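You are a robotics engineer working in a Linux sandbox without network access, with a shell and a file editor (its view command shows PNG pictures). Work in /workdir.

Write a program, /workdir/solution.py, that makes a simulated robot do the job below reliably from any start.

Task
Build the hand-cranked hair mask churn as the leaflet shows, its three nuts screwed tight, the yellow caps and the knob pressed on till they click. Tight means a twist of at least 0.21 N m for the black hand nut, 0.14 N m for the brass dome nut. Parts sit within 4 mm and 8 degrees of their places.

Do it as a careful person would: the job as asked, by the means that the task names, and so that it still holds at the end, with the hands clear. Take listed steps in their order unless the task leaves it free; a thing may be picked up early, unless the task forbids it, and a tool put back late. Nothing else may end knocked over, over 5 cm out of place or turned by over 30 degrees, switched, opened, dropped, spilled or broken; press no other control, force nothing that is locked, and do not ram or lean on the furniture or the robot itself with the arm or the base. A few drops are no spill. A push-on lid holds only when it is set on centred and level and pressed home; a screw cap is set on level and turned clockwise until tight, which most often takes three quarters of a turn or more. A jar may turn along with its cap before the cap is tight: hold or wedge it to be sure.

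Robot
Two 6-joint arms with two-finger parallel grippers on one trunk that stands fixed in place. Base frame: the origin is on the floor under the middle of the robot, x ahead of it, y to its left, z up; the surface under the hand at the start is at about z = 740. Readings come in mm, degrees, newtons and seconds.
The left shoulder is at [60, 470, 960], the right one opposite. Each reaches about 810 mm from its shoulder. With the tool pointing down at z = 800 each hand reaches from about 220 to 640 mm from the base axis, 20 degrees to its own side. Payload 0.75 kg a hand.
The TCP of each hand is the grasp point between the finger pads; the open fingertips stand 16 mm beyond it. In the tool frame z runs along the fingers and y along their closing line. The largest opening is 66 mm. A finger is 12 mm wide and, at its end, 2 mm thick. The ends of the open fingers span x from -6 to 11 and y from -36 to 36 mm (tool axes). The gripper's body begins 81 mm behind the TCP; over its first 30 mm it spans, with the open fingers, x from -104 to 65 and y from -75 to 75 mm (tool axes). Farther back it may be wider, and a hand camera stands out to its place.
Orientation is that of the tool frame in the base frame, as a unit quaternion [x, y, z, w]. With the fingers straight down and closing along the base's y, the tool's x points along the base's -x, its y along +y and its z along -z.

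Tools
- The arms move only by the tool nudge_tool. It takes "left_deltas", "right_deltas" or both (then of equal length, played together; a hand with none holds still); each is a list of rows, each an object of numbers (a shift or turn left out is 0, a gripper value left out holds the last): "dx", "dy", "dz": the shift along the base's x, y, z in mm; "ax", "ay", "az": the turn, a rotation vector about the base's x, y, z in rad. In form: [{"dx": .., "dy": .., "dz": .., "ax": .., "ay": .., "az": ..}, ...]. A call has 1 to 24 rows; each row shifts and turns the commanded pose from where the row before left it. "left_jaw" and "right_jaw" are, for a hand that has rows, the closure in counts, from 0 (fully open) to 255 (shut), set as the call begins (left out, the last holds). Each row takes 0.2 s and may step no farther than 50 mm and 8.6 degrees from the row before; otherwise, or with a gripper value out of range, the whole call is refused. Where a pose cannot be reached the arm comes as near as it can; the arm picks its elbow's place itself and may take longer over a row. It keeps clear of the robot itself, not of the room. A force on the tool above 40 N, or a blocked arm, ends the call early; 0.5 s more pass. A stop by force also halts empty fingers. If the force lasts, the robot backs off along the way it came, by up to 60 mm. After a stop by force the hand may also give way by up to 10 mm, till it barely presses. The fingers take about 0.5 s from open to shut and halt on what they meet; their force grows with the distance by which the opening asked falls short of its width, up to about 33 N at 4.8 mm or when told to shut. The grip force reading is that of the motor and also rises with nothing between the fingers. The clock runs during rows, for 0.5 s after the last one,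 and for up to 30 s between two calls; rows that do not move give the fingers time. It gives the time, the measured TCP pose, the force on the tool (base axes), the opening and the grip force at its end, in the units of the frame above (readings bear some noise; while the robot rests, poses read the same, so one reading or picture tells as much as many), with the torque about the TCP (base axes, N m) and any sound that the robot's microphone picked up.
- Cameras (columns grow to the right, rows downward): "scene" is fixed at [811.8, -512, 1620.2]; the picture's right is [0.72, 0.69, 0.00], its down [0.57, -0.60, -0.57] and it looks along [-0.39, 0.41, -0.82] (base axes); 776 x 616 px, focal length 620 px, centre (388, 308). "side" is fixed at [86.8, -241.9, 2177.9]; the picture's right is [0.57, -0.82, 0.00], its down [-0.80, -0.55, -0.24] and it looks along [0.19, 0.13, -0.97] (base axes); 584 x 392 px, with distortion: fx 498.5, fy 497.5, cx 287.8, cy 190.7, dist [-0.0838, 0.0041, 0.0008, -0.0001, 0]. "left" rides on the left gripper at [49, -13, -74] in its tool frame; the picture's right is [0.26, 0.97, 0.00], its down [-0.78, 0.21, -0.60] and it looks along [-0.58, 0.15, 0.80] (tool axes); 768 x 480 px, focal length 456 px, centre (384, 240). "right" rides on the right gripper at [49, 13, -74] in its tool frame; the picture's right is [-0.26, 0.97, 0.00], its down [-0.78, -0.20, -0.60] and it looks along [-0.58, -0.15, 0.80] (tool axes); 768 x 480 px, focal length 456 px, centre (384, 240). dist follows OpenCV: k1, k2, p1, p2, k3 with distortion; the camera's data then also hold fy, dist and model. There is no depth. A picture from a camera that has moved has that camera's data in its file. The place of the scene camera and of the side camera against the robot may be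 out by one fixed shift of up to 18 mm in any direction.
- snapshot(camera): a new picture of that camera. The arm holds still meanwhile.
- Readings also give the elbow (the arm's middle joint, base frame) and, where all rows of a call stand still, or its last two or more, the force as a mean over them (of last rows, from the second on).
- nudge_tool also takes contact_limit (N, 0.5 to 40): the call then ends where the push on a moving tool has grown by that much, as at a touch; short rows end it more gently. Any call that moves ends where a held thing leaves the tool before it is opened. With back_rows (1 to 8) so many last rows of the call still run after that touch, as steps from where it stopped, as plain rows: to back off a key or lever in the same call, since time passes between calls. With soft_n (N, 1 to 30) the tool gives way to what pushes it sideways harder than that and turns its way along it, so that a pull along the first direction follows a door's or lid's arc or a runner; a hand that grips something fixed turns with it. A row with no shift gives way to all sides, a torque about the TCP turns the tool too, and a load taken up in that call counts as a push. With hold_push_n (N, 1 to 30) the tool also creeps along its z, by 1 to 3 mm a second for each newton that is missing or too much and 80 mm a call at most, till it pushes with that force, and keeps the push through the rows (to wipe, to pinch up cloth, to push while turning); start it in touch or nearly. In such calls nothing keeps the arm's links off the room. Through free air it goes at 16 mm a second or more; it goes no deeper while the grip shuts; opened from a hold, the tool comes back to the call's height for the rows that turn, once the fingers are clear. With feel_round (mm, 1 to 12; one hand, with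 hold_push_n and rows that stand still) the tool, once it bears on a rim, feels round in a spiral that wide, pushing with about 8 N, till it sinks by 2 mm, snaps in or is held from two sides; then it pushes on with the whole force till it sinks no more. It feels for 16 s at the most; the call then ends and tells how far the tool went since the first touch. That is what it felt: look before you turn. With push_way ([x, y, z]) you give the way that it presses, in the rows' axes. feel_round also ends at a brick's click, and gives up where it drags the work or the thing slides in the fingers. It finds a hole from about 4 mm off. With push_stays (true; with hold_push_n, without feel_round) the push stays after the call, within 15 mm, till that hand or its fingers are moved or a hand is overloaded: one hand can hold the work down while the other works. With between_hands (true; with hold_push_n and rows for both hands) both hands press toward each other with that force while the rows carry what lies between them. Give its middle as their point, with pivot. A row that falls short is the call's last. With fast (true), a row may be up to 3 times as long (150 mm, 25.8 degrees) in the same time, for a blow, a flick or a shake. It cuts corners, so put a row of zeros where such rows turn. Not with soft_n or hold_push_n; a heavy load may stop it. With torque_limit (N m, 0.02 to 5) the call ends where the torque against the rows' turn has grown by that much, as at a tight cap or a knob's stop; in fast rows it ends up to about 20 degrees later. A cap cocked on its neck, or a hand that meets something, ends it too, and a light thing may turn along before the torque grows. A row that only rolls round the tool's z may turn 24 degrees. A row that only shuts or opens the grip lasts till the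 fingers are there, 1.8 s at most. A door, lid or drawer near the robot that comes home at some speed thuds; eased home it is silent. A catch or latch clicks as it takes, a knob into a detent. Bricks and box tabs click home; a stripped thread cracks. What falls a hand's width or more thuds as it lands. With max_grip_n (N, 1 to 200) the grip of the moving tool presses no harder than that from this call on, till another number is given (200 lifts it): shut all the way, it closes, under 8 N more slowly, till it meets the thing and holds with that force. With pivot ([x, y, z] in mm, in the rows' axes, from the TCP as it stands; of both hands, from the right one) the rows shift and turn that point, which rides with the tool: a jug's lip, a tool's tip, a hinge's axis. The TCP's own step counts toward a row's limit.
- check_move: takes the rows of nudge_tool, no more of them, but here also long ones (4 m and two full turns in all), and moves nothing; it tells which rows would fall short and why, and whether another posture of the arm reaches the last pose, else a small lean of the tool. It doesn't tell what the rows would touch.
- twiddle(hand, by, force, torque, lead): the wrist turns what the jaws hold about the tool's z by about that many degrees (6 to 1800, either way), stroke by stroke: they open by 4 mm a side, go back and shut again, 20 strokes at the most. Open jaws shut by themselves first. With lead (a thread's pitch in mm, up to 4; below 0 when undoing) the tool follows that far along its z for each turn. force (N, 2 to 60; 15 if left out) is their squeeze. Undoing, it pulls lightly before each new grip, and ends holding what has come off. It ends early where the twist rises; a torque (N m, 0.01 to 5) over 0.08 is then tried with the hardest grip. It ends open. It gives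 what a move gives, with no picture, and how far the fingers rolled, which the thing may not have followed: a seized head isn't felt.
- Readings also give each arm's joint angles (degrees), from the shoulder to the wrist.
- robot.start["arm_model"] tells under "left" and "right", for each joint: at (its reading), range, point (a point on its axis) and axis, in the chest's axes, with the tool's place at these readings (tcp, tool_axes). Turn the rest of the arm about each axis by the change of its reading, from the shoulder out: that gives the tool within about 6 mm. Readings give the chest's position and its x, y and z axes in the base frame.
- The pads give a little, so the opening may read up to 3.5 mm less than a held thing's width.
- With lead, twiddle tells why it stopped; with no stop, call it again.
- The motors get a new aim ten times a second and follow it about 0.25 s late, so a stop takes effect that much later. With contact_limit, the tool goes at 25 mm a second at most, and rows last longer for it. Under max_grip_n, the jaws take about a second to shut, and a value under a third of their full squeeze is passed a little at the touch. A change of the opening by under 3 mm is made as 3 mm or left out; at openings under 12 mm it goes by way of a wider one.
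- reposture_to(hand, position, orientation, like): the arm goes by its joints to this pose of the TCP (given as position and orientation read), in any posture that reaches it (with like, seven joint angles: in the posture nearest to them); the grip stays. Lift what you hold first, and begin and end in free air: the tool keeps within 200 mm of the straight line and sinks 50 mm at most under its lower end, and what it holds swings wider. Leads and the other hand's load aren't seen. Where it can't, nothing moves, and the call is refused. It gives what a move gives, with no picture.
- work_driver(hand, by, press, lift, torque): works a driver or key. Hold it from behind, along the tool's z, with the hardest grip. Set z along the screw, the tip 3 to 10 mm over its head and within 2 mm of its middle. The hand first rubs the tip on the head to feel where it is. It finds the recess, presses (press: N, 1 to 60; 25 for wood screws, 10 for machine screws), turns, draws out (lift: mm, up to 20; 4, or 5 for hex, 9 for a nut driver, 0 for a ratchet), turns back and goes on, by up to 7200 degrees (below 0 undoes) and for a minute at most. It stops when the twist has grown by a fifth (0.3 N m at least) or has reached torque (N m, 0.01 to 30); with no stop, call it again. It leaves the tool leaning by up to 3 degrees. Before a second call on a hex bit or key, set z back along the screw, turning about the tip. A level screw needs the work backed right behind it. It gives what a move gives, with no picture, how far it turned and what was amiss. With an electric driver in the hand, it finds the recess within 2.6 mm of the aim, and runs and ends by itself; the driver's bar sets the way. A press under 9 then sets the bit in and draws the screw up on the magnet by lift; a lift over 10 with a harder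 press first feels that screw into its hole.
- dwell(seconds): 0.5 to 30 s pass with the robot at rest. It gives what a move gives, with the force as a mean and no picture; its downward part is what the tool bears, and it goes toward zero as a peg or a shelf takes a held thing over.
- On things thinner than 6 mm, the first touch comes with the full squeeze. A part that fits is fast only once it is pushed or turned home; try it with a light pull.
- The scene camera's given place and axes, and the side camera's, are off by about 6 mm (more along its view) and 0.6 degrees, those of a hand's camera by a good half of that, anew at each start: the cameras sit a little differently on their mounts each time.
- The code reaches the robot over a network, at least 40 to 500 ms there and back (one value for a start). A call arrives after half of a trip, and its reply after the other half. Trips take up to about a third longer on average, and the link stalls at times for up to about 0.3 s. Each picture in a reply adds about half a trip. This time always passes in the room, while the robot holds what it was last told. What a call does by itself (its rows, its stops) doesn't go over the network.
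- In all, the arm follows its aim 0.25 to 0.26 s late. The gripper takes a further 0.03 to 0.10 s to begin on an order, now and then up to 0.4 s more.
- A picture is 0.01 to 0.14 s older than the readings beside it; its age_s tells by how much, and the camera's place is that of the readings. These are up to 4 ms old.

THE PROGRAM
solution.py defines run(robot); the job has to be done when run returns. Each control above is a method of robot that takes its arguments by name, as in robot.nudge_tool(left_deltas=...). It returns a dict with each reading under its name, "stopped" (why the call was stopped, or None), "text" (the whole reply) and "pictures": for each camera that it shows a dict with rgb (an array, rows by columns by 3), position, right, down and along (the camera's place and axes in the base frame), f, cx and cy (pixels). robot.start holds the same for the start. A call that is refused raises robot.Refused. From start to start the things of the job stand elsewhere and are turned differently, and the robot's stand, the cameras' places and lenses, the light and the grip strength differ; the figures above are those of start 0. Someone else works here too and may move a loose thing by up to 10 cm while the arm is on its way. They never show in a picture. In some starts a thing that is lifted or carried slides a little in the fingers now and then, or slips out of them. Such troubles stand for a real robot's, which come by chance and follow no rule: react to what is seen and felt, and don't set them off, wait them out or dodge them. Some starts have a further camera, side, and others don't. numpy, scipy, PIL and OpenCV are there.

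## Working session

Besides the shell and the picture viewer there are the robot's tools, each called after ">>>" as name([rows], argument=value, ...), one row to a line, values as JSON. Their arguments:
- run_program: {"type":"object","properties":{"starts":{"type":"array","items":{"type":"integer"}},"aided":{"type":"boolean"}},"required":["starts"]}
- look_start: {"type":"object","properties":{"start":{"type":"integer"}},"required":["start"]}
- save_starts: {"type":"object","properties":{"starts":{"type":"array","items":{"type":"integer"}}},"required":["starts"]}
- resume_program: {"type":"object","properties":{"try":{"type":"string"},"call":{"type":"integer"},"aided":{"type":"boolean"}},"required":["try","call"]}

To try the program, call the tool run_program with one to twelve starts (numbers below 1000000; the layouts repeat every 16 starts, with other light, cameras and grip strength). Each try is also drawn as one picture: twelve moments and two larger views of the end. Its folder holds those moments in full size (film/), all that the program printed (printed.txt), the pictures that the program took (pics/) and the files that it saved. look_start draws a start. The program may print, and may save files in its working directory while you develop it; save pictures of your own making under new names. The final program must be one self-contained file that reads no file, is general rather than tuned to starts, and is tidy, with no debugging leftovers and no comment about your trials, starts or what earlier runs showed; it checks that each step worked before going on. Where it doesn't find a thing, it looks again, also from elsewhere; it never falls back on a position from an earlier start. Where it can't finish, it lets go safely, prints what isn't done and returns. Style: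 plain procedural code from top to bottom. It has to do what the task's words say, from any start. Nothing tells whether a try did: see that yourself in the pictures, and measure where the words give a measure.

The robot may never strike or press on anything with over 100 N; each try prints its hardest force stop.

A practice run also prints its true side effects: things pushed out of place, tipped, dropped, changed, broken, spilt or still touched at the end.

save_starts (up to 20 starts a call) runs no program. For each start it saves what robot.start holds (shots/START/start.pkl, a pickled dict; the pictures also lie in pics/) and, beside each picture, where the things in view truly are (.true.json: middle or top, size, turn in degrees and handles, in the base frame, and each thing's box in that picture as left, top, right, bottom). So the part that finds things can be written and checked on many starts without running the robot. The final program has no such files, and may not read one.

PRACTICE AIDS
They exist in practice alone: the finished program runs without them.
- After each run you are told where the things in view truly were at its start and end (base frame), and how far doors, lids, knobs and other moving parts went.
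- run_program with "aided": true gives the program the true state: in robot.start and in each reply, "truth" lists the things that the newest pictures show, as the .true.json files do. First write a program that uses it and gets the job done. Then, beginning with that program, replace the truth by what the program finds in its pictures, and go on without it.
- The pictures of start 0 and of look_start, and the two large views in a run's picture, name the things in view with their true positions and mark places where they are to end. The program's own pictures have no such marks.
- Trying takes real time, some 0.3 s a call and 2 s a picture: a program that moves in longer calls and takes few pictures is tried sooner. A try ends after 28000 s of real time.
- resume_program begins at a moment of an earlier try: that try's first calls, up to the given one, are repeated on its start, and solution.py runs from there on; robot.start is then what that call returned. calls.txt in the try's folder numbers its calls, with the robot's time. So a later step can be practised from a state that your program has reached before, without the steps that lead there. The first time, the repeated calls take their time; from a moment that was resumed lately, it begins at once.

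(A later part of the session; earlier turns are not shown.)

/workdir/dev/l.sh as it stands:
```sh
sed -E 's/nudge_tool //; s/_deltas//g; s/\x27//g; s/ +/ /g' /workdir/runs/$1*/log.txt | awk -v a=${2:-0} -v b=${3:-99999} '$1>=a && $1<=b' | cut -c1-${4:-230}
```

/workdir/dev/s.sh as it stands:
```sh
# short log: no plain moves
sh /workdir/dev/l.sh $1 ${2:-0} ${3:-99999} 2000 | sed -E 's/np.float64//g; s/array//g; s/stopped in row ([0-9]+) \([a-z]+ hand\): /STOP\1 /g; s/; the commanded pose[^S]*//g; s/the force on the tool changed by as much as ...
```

```bash
cd /workdir; sh dev/s.sh 022 0 999 220
```

```text
71 plan pot 0.6 [(left, (0.6), tilt, 15, ([455.4, -1.3, 765.8]))]
76 part pot True 0.86 [-0.9 1.2 -0.1] [0.1 0.7 0. ]
83 grip 0.48 [ 1.9 -1.1 0.8] [ 0.5 0.8 -1.2]
83 churn 0.57 [-0.6 1.4 -0.6] [ 0.2 0. -0.4] z -0.7
87 hover 15 [ 0.6 0.2 15.7]
88 grip 0.54 [ 0.4 -0.2 -0.2] [ 0.1 0.1 -0.4]
88 churn 0.5 [ 0.8 -0. 0.1] [-0. -0. 0.] z -0.6
88 aimed pot [-0.5 -0. 15.6] mine [25.2 0.3 68.6] yaw -119.8 tilt 0.3 true [27. 0.5 68. ] yaw -21.0 tilt 1 z [ 32. 105.] | host 
89 {left: 4, contact_limit: 12} t=202 l p=[406.6 -16.4 824.9] F=[-0.6 -0.4 3.7] w=2.2 g=32.9 
89 lower -4 True [-0.1 -0.6 0.1] [-0.6 -0.4 3.7]
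94 churn 0.54 [-0.3 0.6 0.6] [-0. 0. 0.4] z -0.0
94 part pot True 0.82 [-0.4 0.9 -0.8] [0.2 0.1 0. ]
94 verify pot True 0.82 mine [25.8 0.4 52.2] yaw -120.0 tilt 0.2 true [26. 0.5 53. ] yaw -21.0 tilt 0 z [18. 88.]
94 saved 0 t=207
94 plan bar 3.2 [(left, (3.2), tilt, 20, ([455.3, 0.5, 770. ]))]
98 part bar True 0.78 [-0.5 -0.2 -0.3] [-0.1 0.3 -0.2]
107 grip 0.77 [-0. -0. -0.6] [-0.1 0.2 -0.4]
107 churn 0.7 [ 0.7 -0.4 -0. ] [-0.1 0. 0.7] z -0.0
107 part pot True 0.73 [-0.1 -0. 0.1] [-0. 0. 0.]
112 hover 76 [ 0.2 -0.5 75.4]
113 grip 0.71 [-0.1 0. 0.2] [ 0. -0.2 0. ]
113 churn 0.75 [-0.1 -0.7 0.5] [-0. 0. 0.1] z 0.5
114 hover 76 [-0.3 0.4 76.2]
115 grip 0.72 [ 0. 0. -0.] [-0. 0.1 -0. ]
115 aimed bar [-0.3 0.4 76.2] mine [ 25.4 0.8 117.5] yaw 0.1 tilt 0.3 true [ 25. 0.4 119. ] yaw 1.0 tilt 1 z [ 98. 139.] | host mine [25.8 0.5 52.3] yaw -120.0 tilt 0.2 true [26. 0.5 53. ] yaw -21.0 tilt 0 z [18. 88.]
116 {left: 4, contact_limit: 12} t=246 l p=[457. -23.7 868. ] F=[0.3 0.1 1.7] w=4.5 g=32.3 
116 lower 58 True [ 0.1 -0. 59.1] [0.3 0.1 1.7]
117 {left: 15, contact_limit: 12} t=249 l p=[456.2 -22.5 809.1] F=[-0.2 -1.4 5. ] w=4.5 g=32.7 
117 lower -4 True [ 0.8 1. -0.4] [-0.2 -1.4 5. ]
122 churn 0.69 [-0.6 0.5 -0.1] [ 0.1 0. -0.9] z 0.4
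122 part bar True 0.72 [-0.6 -0.3 -0.3] [-0.4 -0.3 0.7]
122 verify bar True 0.72 mine [25.6 1.2 41. ] yaw 0.7 tilt 0.3 true [27. 1.5 42. ] yaw 1.0 tilt 0 z [22. 62.]
122 saved 1 t=255
122 plan paddle 1.4 [(left, (1.4), tilt, 25, ([455. , -20.1, 782.4]))]
122 plan paddle 2 1.6 [(left, (1.6), tilt, 25, ([455. , -20.1, 782.4]))]
125 part paddle True 0.69 [-0.9 -0. -0.1] [ 0. -0.3 0.5]
133 grip 0.58 [ 0.2 -0.6 -0.6] [ 0.4 -0.4 -0.2]
133 churn 0.72 [ 0.2 -0.2 0.2] [-0.1 0. 0.1] z 0.6
133 part bar True 0.66 [-0. 0.1 0. ] [-0. -0. -0.]
139 hover 38 [-0.2 -1.7 41. ]
140 grip 0.55 [ 0.3 0.1 -0.3] [-0.2 -0.1 -0.1]
140 churn 0.83 [-0.3 0.2 -0. ] [ 0. 0. -0.1] z 0.6
141 hover 38 [-0.6 -0.2 37.4]
142 grip 0.56 [ 0. 0. -0.1] [-0.1 -0. -0.2]
142 aimed paddle [-0.6 -0.1 37.5] mine [ 6.3 1.9 122.1] yaw -89.0 tilt 0.6 true [ 6. 0.1 123. ] yaw 1.0 tilt 1 z [ 71. 175.] | host mine [25.8 1.2 41. ] yaw 0.7 tilt 0.4 true [27. 1.5 42. ] yaw 1.0 tilt 0 z [22. 62.]
143 {left: 4, contact_limit: 12} t=293 l p=[455.6 -21.3 881.1] F=[-0.5 -0.6 0.8] w=10.6 g=33.5 
143 lower 20 True [ 0.3 0.5 20.2] [-0.5 -0.6 0.8]
144 {left: 5, contact_limit: 12} t=294 l p=[456. -21.7 860.6] F=[-1.1 0.1 4.9] w=10.6 g=33.4 
144 lower -4 True [ 0.9 -0.3 -0.5] [-1.1 0.1 4.9]
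149 churn 0.59 [ 0.4 0.4 -0.5] [ 0. -0. 0.1] z 0.1
149 part paddle True 0.6 [ 1.4 -0.8 -0. ] [-0. -0.1 -1.3]
149 verify paddle True 0.6 mine [ 5.3 -0.2 84.6] yaw -90.6 tilt 0.5 true [ 6. -0.9 86. ] yaw 1.0 tilt 0 z [ 34. 137.]
149 saved 2 t=300
149 plan paddle 2 0.8 [(left, (0.8), tilt, 20, ([455.9, 20.3, 782. ]))]
151 part paddle 2 True 0.67 [-0.3 0.3 0.1] [-0.1 0.1 0.2]
159 grip 0.61 [ 0.3 -0.3 -0.6] [ 0.3 -0.1 0.2]
159 churn 0.66 [-0.1 -0.9 -0.4] [-0.1 0. -0.1] z -0.2
159 part bar True 0.58 [ 1.4 -0.3 0. ] [-0. -0. 0.6]
162 hover 38 [-0. 0.6 37.4]
163 grip 0.62 [-0.1 0.1 -0.1] [-0.2 -0.3 -0.1]
163 churn 0.66 [0.1 0.1 0.2] [-0. 0. 0.] z -0.0
163 aimed paddle 2 [ 0. 0.6 37.3] mine [ 46.3 1.1 121.8] yaw -88.5 tilt 0.8 true [ 46. -0.2 121. ] yaw 1.0 tilt 0 z [ 69. 173.] | host mine [25.5 -0.2 41. ] yaw 1.4 tilt 0.4 true [26. 0.5 42. ] yaw 2.0 tilt 0 z [22. 62.]
164 {left: 4, contact_limit: 12} t=325 l p=[456.1 18.3 881.4] F=[ 0.4 -0.1 1.3] w=10.6 g=32.8 
164 lower 20 True [-0.3 0.9 21.1] [ 0.4 -0.1 1.3]
165 {left: 6, contact_limit: 12} t=327 l p=[457. 17.9 861.9] F=[-0.7 -0.1 8.8] w=10.6 g=33.4 
165 lower -4 True [1.4 0.1 1.4] [-0.7 -0.1 8.8]
171 churn 0.6 [ 2.2 -0.4 -0.7] [-0. -0.1 0.4] z -0.8
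171 part paddle 2 True 0.58 [ 0.9 -0.5 0.4] [ 0.2 0.1 -1.9]
171 verify paddle 2 True 0.58 mine [45. -0.6 84.8] yaw -90.5 tilt 0.1 true [46. -1.2 86. ] yaw 1.0 tilt 0 z [ 34. 137.]
171 saved 3 t=334
171 plan sleeve 3.5 [(left, (0.5), tilt, 0, ([274., 0., 740.])), (right, (0.1), tilt, 10, ([ 456.3, -130.8, 765.8]))]
171 plan sleeve 2 3.4 [(left, (0.4), tilt, 5, ([274., 0., 740.])), (right, (0.1), tilt, 10, ([ 456.3, -130.8, 765.8]))]
173 part sleeve 2 True 0.89 [-0.2 0.2 -0.1] [-0.1 0.3 -0. ]
181 grip 0.84 [ 3.4 0.3 16. ] [-0.2 1.8 0.2]
183 hover 9 [-0.4 0.3 8.5]
184 {left: 3, contact_limit: 12} t=363 l p=[276.1 -4.2 829.5] F=[ 0.2 -0.6 7.4] w=18.2 g=33.3 
184 lower -3 True [ 0.1 0.3 -0.3] [ 0.2 -0.6 7.4]
191 part sleeve 2 True 0.91 [ 0. -0.8 -0.5] [-0.2 -0.1 -0. ]
199 grip 0.92 [-0.4 0.5 -0.3] [-0.4 -0.1 0.6]
199 churn 0.61 [-2.5 -0.3 1.9] [ 0.2 0.2 -0.4] z 1.1
203 hover 112 [ -0.5 0.2 112.7]
204 grip 0.92 [-0.1 -0.1 0.1] [ 0. -0. -0.1]
204 churn 0.6 [ 0.3 0.4 -0.4] [-0. -0. 0.] z 0.8
204 aimed sleeve 2 [ -0.1 -0.2 112.9] mine [-105. 0.3 171.9] yaw -164.8 tilt 0.2 true [-104. -0.8 173. ] yaw -71.0 tilt 0 z [132. 214.] | host 
205 {right: 4, contact_limit: 12} t=398 r p=[ 457.4 -125.7 938.1] F=[1.1 0.7 2.4] w=18.6 g=32.8 
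205 lower 94 True [ 0.2 -0.7 94.7] [1.1 0.7 2.4]
206 {right: 20, contact_limit: 12} t=403 r p=[ 457.4 -126.2 844. ] F=[4.5 3.1 3. ] w=18.6 g=33.3 
206 lower -4 True [ 0.4 -0.1 -0.1] [4.5 3.1 3. ]
210 churn 0.6 [ 1. 0.1 -0.7] [ 0.1 -0.1 -0.1] z 0.0
210 part sleeve 2 True 0.87 [ 0.3 -0.1 -0.3] [-0.3 0. -0. ]
210 verify sleeve 2 True 0.87 mine [-104.9 -0.3 58.7] yaw -165.0 tilt 0.3 true [-105. -0.8 59. ] yaw -72.0 tilt 0 z [ 18. 100.]
210 saved 4 t=407
210 plan sleeve 0.8 [(left, (0.8), tilt, 10, ([458.1, 79.2, 766.1]))]
214 part sleeve True 0.9 [0.2 0.2 0.1] [0.1 0.1 0. ]
223 grip 0.91 [ 0.3 0.9 -0.5] [-0.6 -0.3 0.9]
223 churn 0.65 [-0.4 -0. -0.8] [-0.1 0.2 0.4] z -0.8
228 hover 112 [ -0.6 -0.1 110.9]
229 grip 0.91 [0. 0. 0.1] [-0. 0.1 0. ]
229 churn 0.55 [-0.3 0.2 0.9] [-0.1 0. -0.1] z 0.1
229 aimed sleeve [ -0.7 -0.4 110. ] mine [104.5 0.4 169. ] yaw -75.0 tilt 0.2 true [105. -0.2 169. ] yaw 16.0 tilt 1 z [128. 210.] | host 
230 {left: 4, contact_limit: 12} t=446 l p=[460.4 75. 935.8] F=[ 0.1 -0.1 2.2] w=18.2 g=33.3 
230 lower 94 True [-0.8 -0. 94.9] [ 0.1 -0.1 2.2]
231 {left: 20, contact_limit: 12} t=450 l p=[459.6 75.4 840.9] F=[ 2.1 -2.5 2.9] w=18.2 g=33.3 
231 lower -4 True [-1. 0.1 0.4] [ 2.1 -2.5 2.9]
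236 churn 0.54 [ 1. -0.6 -0.9] [-0. -0.2 0.7] z -0.8
236 part sleeve True 0.89 [-1. 0.2 0.3] [ 0.1 -0.1 0. ]
236 verify sleeve True 0.89 mine [105.1 1.1 59.3] yaw -75.0 tilt 0.1 true [105. 0.8 59. ] yaw 16.0 tilt 0 z [ 18. 100.]
236 saved 5 t=456
236 plan bridge 6.9 [(left, (6.9), tilt, -40, ([456.6, -26. , 847.2]))]
239 part bridge True 0.82 [0.3 1.1 0. ] [-0. -0.3 0. ]
247 grip 0.66 [ 0.6 -0. -0. ] [ 0. 1. -0.4]
247 churn 0.62 [-1.3 1. 0.2] [ 0.3 0.2 -0.4] z -0.6
250 hover 30 [-0.2 0.5 30.1]
251 grip 0.67 [ 0.1 -0.1 -0. ] [ 0. 0.1 -0. ]
251 churn 0.45 [ 0.3 0.5 -0.1] [-0. -0. -0.1] z -0.7
253 hover 30 [ 0.1 0.1 30.2]
254 grip 0.66 [ 0.1 -0.1 -0.1] [-0.1 0.2 -0.2]
254 aimed bridge [ 0.2 0. 30.4] mine [ 0.2 -0.1 165.9] yaw 0.3 tilt 0.2 true [ -1. -1. 165.] yaw 1.0 tilt 1 z [127. 203.] | host 
255 {left: 4, contact_limit: 12} t=493 l p=[457.5 -3.2 871.3] F=[-0.3 0.5 0.5] w=49.9 g=33.3 
255 lower 12 True [ 0.8 1. 13.1] [-0.3 0.5 0.5]
256 {left: 4, contact_limit: 12} t=494 l p=[457.6 -3.6 859.3] F=[ 0.7 -0.2 1.7] w=49.9 g=33.4 
256 lower -4 True [0.2 1.1 1. ] [ 0.7 -0.2 1.7]
261 churn 0.64 [ 0.1 -0.1 0.1] [-0.2 -0.3 0.2] z -0.6
261 part bridge True 0.75 [0. 0.1 0.3] [-0. -0.1 0.1]
261 verify bridge True 0.75 mine [ 0.1 0.1 135.8] yaw 0.1 tilt 0.1 true [ 0. 0. 135.] yaw 1.0 tilt 0 z [100. 171.]
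261 saved 6 t=499
```

```bash
cd /workdir; ls; wc -l src/*.py dev/*.py; cat build.py
```

```text
build.py
dev
pics
runs
shots
solution.py
src
start0
    96 src/s1_geometry.py
   117 src/s2_shapes.py
   209 src/s3_pictures.py
   213 src/s4_arms.py
    46 src/s5_survey.py
   235 src/s6_finding.py
   227 src/s7_planning.py
   198 src/s8_handling.py
    81 src/s9_building.py
   105 src/sa_steps.py
    23 dev/cal1.py
    37 dev/cal2.py
    16 dev/camu.py
  1545 dev/churn.py
    28 dev/d_base.py
    58 dev/d_small.py
    29 dev/dims.py
    28 dev/ex.py
    62 dev/fing.py
    65 dev/hook.py
    24 dev/hook2.py
    29 dev/kin.py
    89 dev/lib.py
    19 dev/models.py
     7 dev/plot.py
    14 dev/sheet.py
    12 dev/shs.py
    12 dev/t_cal.py
    23 dev/t_col.py
    29 dev/t_find.py
    14 dev/t_mat.py
    19 dev/t_meas.py
    15 dev/t_plan.py
    43 dev/t_reg.py
    15 dev/t_servo.py
    12 dev/t_tmp.py
     8 dev/v.py
   147 dev/vis.py
    55 dev/x10.py
    24 dev/x11.py
    21 dev/x12.py
    23 dev/x13.py
    17 dev/x14.py
    19 dev/x15.py
     6 dev/x16.py
    16 dev/x17.py
     6 dev/x20.py
     6 dev/x21.py
    22 dev/xlib.py
    37 dev/xput.py
  4201 total
# usage: build.py [experiment file]  -> solution.py ; always writes dev/churn.py (library only)
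import sys,glob
src='\n\n'.join(open(f).read() for f in sorted(glob.glob('/workdir/src/s*.py')))
open('/workdir/dev/churn.py','w').write(src)
if len(sys.argv)>1:
    extra=''.join('\n\n'+open(f).read() for f in sys.argv[1:] if f!='final')
    open('/workdir/solution.py','w').write(src+extra)
```

```bash
cd /workdir; cat src/s1*.py src/s2*.py
```

```text
"""Builds the hand-cranked hair mask churn with two arms and their hand cameras.

Lengths are in mm, angles in radians unless a name says degrees. A pose is a 4x4 matrix. A part's frame has its origin in the
middle of its underside and z up; the frame of the base, whose x runs towards the ring, is also that of the whole churn.
"""
import cv2
import numpy as np
from scipy.spatial.transform import Rotation

DEG = np.pi / 180
UP = np.array([0., 0., 1.])
robot = None


class Trouble(Exception):
    """A step did not work out."""


# ---------------------------------------------------------------- geometry

def rot(a, i, j):
    """The turn by one angle or many that takes axis i towards axis j."""
    R = np.zeros(np.shape(a) + (3, 3)) + np.eye(3)
    R[..., i, i] = R[..., j, j] = np.cos(a)
    R[..., j, i], R[..., i, j] = np.sin(a), -np.sin(a)
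    return R


def rot_y(a):
    return rot(a, 2, 0)


def rot_z(a):
    return rot(a, 0, 1)


def turn(vector):
    return cv2.Rodrigues(np.array(vector, float))[0]


def turn_vector(R):
    return Rotation.from_matrix(R).as_rotvec()


def pose(R, p):
    T = np.zeros(np.broadcast_shapes(np.shape(R)[:-2], np.shape(p)[:-1]) + (4, 4))
    T[..., :3, :3], T[..., :3, 3], T[..., 3, 3] = R, p, 1
    return T


def at(x, y, z, yaw=0.):
    return pose(rot_z(yaw), [x, y, z])


def inverse(T):
    return np.linalg.inv(T)


def apply(T, points):
    """One pose applied to points, or many poses to the same points."""
    shift = T[..., None, :3, 3] if np.ndim(points) == 2 else T[..., :3, 3]
    return np.asarray(points, float) @ np.swapaxes(T[..., :3, :3], -1, -2) + shift


def shifted(T, shift):
    return pose(T[..., :3, :3], T[..., :3, 3] + shift)


def twist(x, about):
    """The motion that shifts by x[:3] and turns by x[3:] about a point."""
    R = turn(x[3:])
    return pose(R, about + x[:3] - R @ about)


def untwist(motion, about):
    return np.r_[apply(motion, about) - about, turn_vector(motion[:3, :3])]


def norm(v):
    return np.linalg.norm(v, axis=-1)


def unit(v):
    return v / np.maximum(norm(v), 1e-9)[..., None]


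def wrap(a, period=2 * np.pi):
    return (a + period / 2) % period - period / 2


def heading(T):
    return np.arctan2(T[1, 0] - T[0, 1], T[0, 0] + T[1, 1])


def lean(T):
    return np.arccos(np.clip(T[..., 2, 2], -1, 1))
# ---------------------------------------------------------------- shapes

def circle(r, x=0., y=0.):
    a = np.linspace(0, 2 * np.pi, int(np.clip(6 * r, 24, 120)), endpoint=False)
    n = np.c_[np.cos(a), np.sin(a)]
    return dict(p=n * r + [x, y], n=n, centre=np.array([x, y]), r=r)


def polygon(corners, step=1.):
    corners = np.array(corners, float)
    p, n = [], []
    for a, b in zip(corners, np.roll(corners, -1, 0)):
        k = max(1, round(norm(b - a) / step))
        p.append(a + (np.arange(k)[:, None] + .5) / k * (b - a))
        n.append(np.tile(unit(b - a)[::-1] * [1, -1], (k, 1)))
    return dict(p=np.vstack(p), n=np.vstack(n), corners=corners)


def box(length, width, x=0., y=0., step=1., yaw=0.):
    corners = np.array([[-1, -1], [1, -1], [1, 1], [-1, 1]]) * [length / 2, width / 2]
    return polygon(corners @ rot_z(-yaw)[:2, :2] + [x, y], step)


def lobed(r, depth, lobes):
    a = np.arange(6 * lobes) * np.pi / 3 / lobes
    return polygon(np.c_[np.cos(a), np.sin(a)] * (r + depth * np.cos(lobes * a))[:, None], 3)


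def toothed(teeth, flank):
    """The outline of a gear with a tooth on its x axis; flank lists radius and half width from root to tip."""
    tooth = np.vstack([np.array(flank) * [1, -1], flank[::-1]])
    return polygon(np.vstack([tooth @ rot_z(-2 * np.pi * k / teeth)[:2, :2] for k in range(teeth)]), 2)


def arc_ended(r, width):
    a = np.linspace(-1, 1, 5) * np.arcsin(width / 2 / r)
    arc = r * np.c_[np.cos(a), np.sin(a)]
    return polygon(np.vstack([arc, -arc]), 1.5)


def solid(outline, z0, z1, holes=(), top=0., foot=0., steel=False):
    """An upright prism; top and foot round its edges off (None: that edge is not looked for)."""
    s = dict(outline=outline, z0=z0, z1=z1, holes=holes, top=top, foot=foot, steel=steel)
    if any('corners' in o for o in (outline, *holes)):
        low = outline['p'].min(0) - 3
        size = outline['p'].max(0) + 3 - low
        scale = min(6., 900 / size.max())
        mask = np.zeros((size * scale).astype(int)[::-1] + 1, np.uint8)
        for o in (outline, *holes):
            cv2.fillPoly(mask, [np.int32((o.get('corners', o['p']) - low) * scale * 16)], int(o is outline), shift=4)
        s.update(mask=cv2.erode(mask, np.ones((5, 5))), low=low, scale=scale)
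    return s


def pin(r, z0, z1, x=0., chamfer=1.5):
    return [solid(circle(r, x), z0, z1 - chamfer, steel=True),
            solid(circle(r - chamfer, x), z1 - chamfer, z1, foot=None, steel=True)]


def wire_loops(reach, z0, z1, r):
    ends = [((6, z0), (reach - 3, z0)), ((reach, z0 + 3), (reach, z1 - 3)), ((6, z1), (reach - 3, z1))]
    return [dict(rod=[rot_z(k * np.pi / 2) @ [x, 0, z] for x, z in pair], r=r, steel=True) for k in range(4) for pair in ends]


def kind(name, colour, solids, **facts):
    """A kind of part. It looks the same after a turn by period degrees (0: after any) and can rest at the tilts in rests."""
    skin = []
    for s in solids:
        if 'rod' in s:
            skin.append(np.linspace(*s['rod'], 6) * [1.1, 1.1, 1])
        else:
            rim = s['outline']['p'][::max(1, round(3 / np.median(norm(np.diff(s['outline']['p'], axis=0)))))]
            skin += [np.c_[rim, np.full(len(rim), z)] for z in np.linspace(s['z0'], s['z1'], int((s['z1'] - s['z0']) / 8) + 2)]
    skin = np.vstack(skin)
    middle = (skin.min(0) + skin.max(0)) / 2
    return dict(dict(count=1, period=0, rests=(0,), name=name, colour=colour, solids=solids, skin=skin, middle=middle, height=skin[:, 2].max(),
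                     size=norm(skin - middle).max()), **facts)


def moved(part, motion):
    return dict(part, T=motion @ part['T'])


def middle(part):
    return apply(part['T'], part['middle'])


KINDS = {k['name']: k for k in (
    kind('mat', 'mat', [solid(box(800, 320, step=5), -8, 0, top=2.5, foot=None)], period=180),
    kind('base', 'green', [solid(box(250, 130, step=3), 0, 18, top=5.3, foot=6.5), solid(circle(59.4, 25), 18, 22.8, [circle(54.7, 25)]),
                  *pin(4, 18, 120, 105), *pin(4, 18, 120, -105)], period=360),
    kind('pot', 'cream', [solid(circle(54), 0, 3.6, top=None, foot=2.4), solid(circle(51), 3.5, 3.7, foot=None),
                          solid(circle(54), 3.6, 66.6, [circle(51)], top=None, foot=None), solid(circle(54), 66.6, 69, [circle(51)]),
                          solid(circle(53.3), 69, 70, [circle(51.5)], foot=None)]),
    kind('bar', 'blue', [solid(arc_ended(49.5, 24), 0, 11), *pin(3, 11, 40, 20), *pin(3, 11, 40, -20)], period=180),
    kind('paddle', 'steel', [solid(circle(5.9), 0, 82), solid(box(7.8, 7.8), 82, 95), *pin(3.5, 95, 103, chamfer=1),
                    *wire_loops(16.5, 6, 44.6, 1.8)], count=2, period=90, rests=(0, 90)),
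    kind('sleeve', 'black', [solid(circle(10), 0, 82, [circle(4.4)])], count=2),
    kind('bridge', 'green', [solid(box(240, 50, step=2), 0, 8, [circle(4.4, 105), circle(4.4, -105), circle(9.5, 5), circle(9.5, 45)]),
                    *pin(4, 8, 71, -45)], period=360),
    kind('nut', 'black', [solid(circle(7.7), 0, 4.3, [circle(4.15)]), solid(lobed(14, .5, 8), 4.3, 14.9, [circle(4.15)], top=1.6),
                 solid(circle(12.6), 14.9, 15, [circle(4.15)], foot=None)], count=2, period=45, rests=(0, 180)),
    kind('collar', 'steel', [solid(circle(12), 0, 8, [circle(4.4)])]),
    kind('bush', 'brass', [solid(circle(8.9), 0, 6.5, [circle(6.4)]), solid(circle(14), 6.5, 14.5, [circle(6.4)])], count=2,
         rests=(0, 54, 90, 180)),
    kind('gear', 'white', [solid(toothed(10, [(14.8, 2.46), (19.7, 2.7), (23.5, .83)]), 0, 12, [box(8.6, 8.6)])], count=2,
         period=180, teeth=10),
    kind('cap', 'yellow', [solid(circle(9), 0, 11, [circle(3.5)], top=None), solid(circle(9), 8, 14, top=2.2, foot=None)],
         count=2, rests=(0, 90, 180)),
    kind('big gear', 'red', [solid(toothed(15, [(24.85, 2.5), (29.8, 2.65), (33.5, .83)]), 0, 12), solid(circle(12), 12, 34),
                      solid(box(15.5, 15.5), 34, 44, [circle(4.4)])], period=360, teeth=15),
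    kind('crank', 'steel', [solid(circle(15.9), 0, 10, [box(16.6, 16.6)]), solid(box(41, 17.5, 33.5), 0, 9.1, top=1),
                   *pin(4, 9.1, 26, 45)], period=360),
    kind('knob', 'brown', [solid(circle(11), 0, 28, [circle(5)], top=None), solid(circle(11), 24, 32, top=3, foot=None)],
         rests=(0, 90, 180)),
    kind('dome nut', 'brass', [solid(circle(12), 0, 14, [circle(4.15)], top=None), solid(circle(12), 10, 18, top=3, foot=None)],
         rests=(0, 90, 180)))}
```

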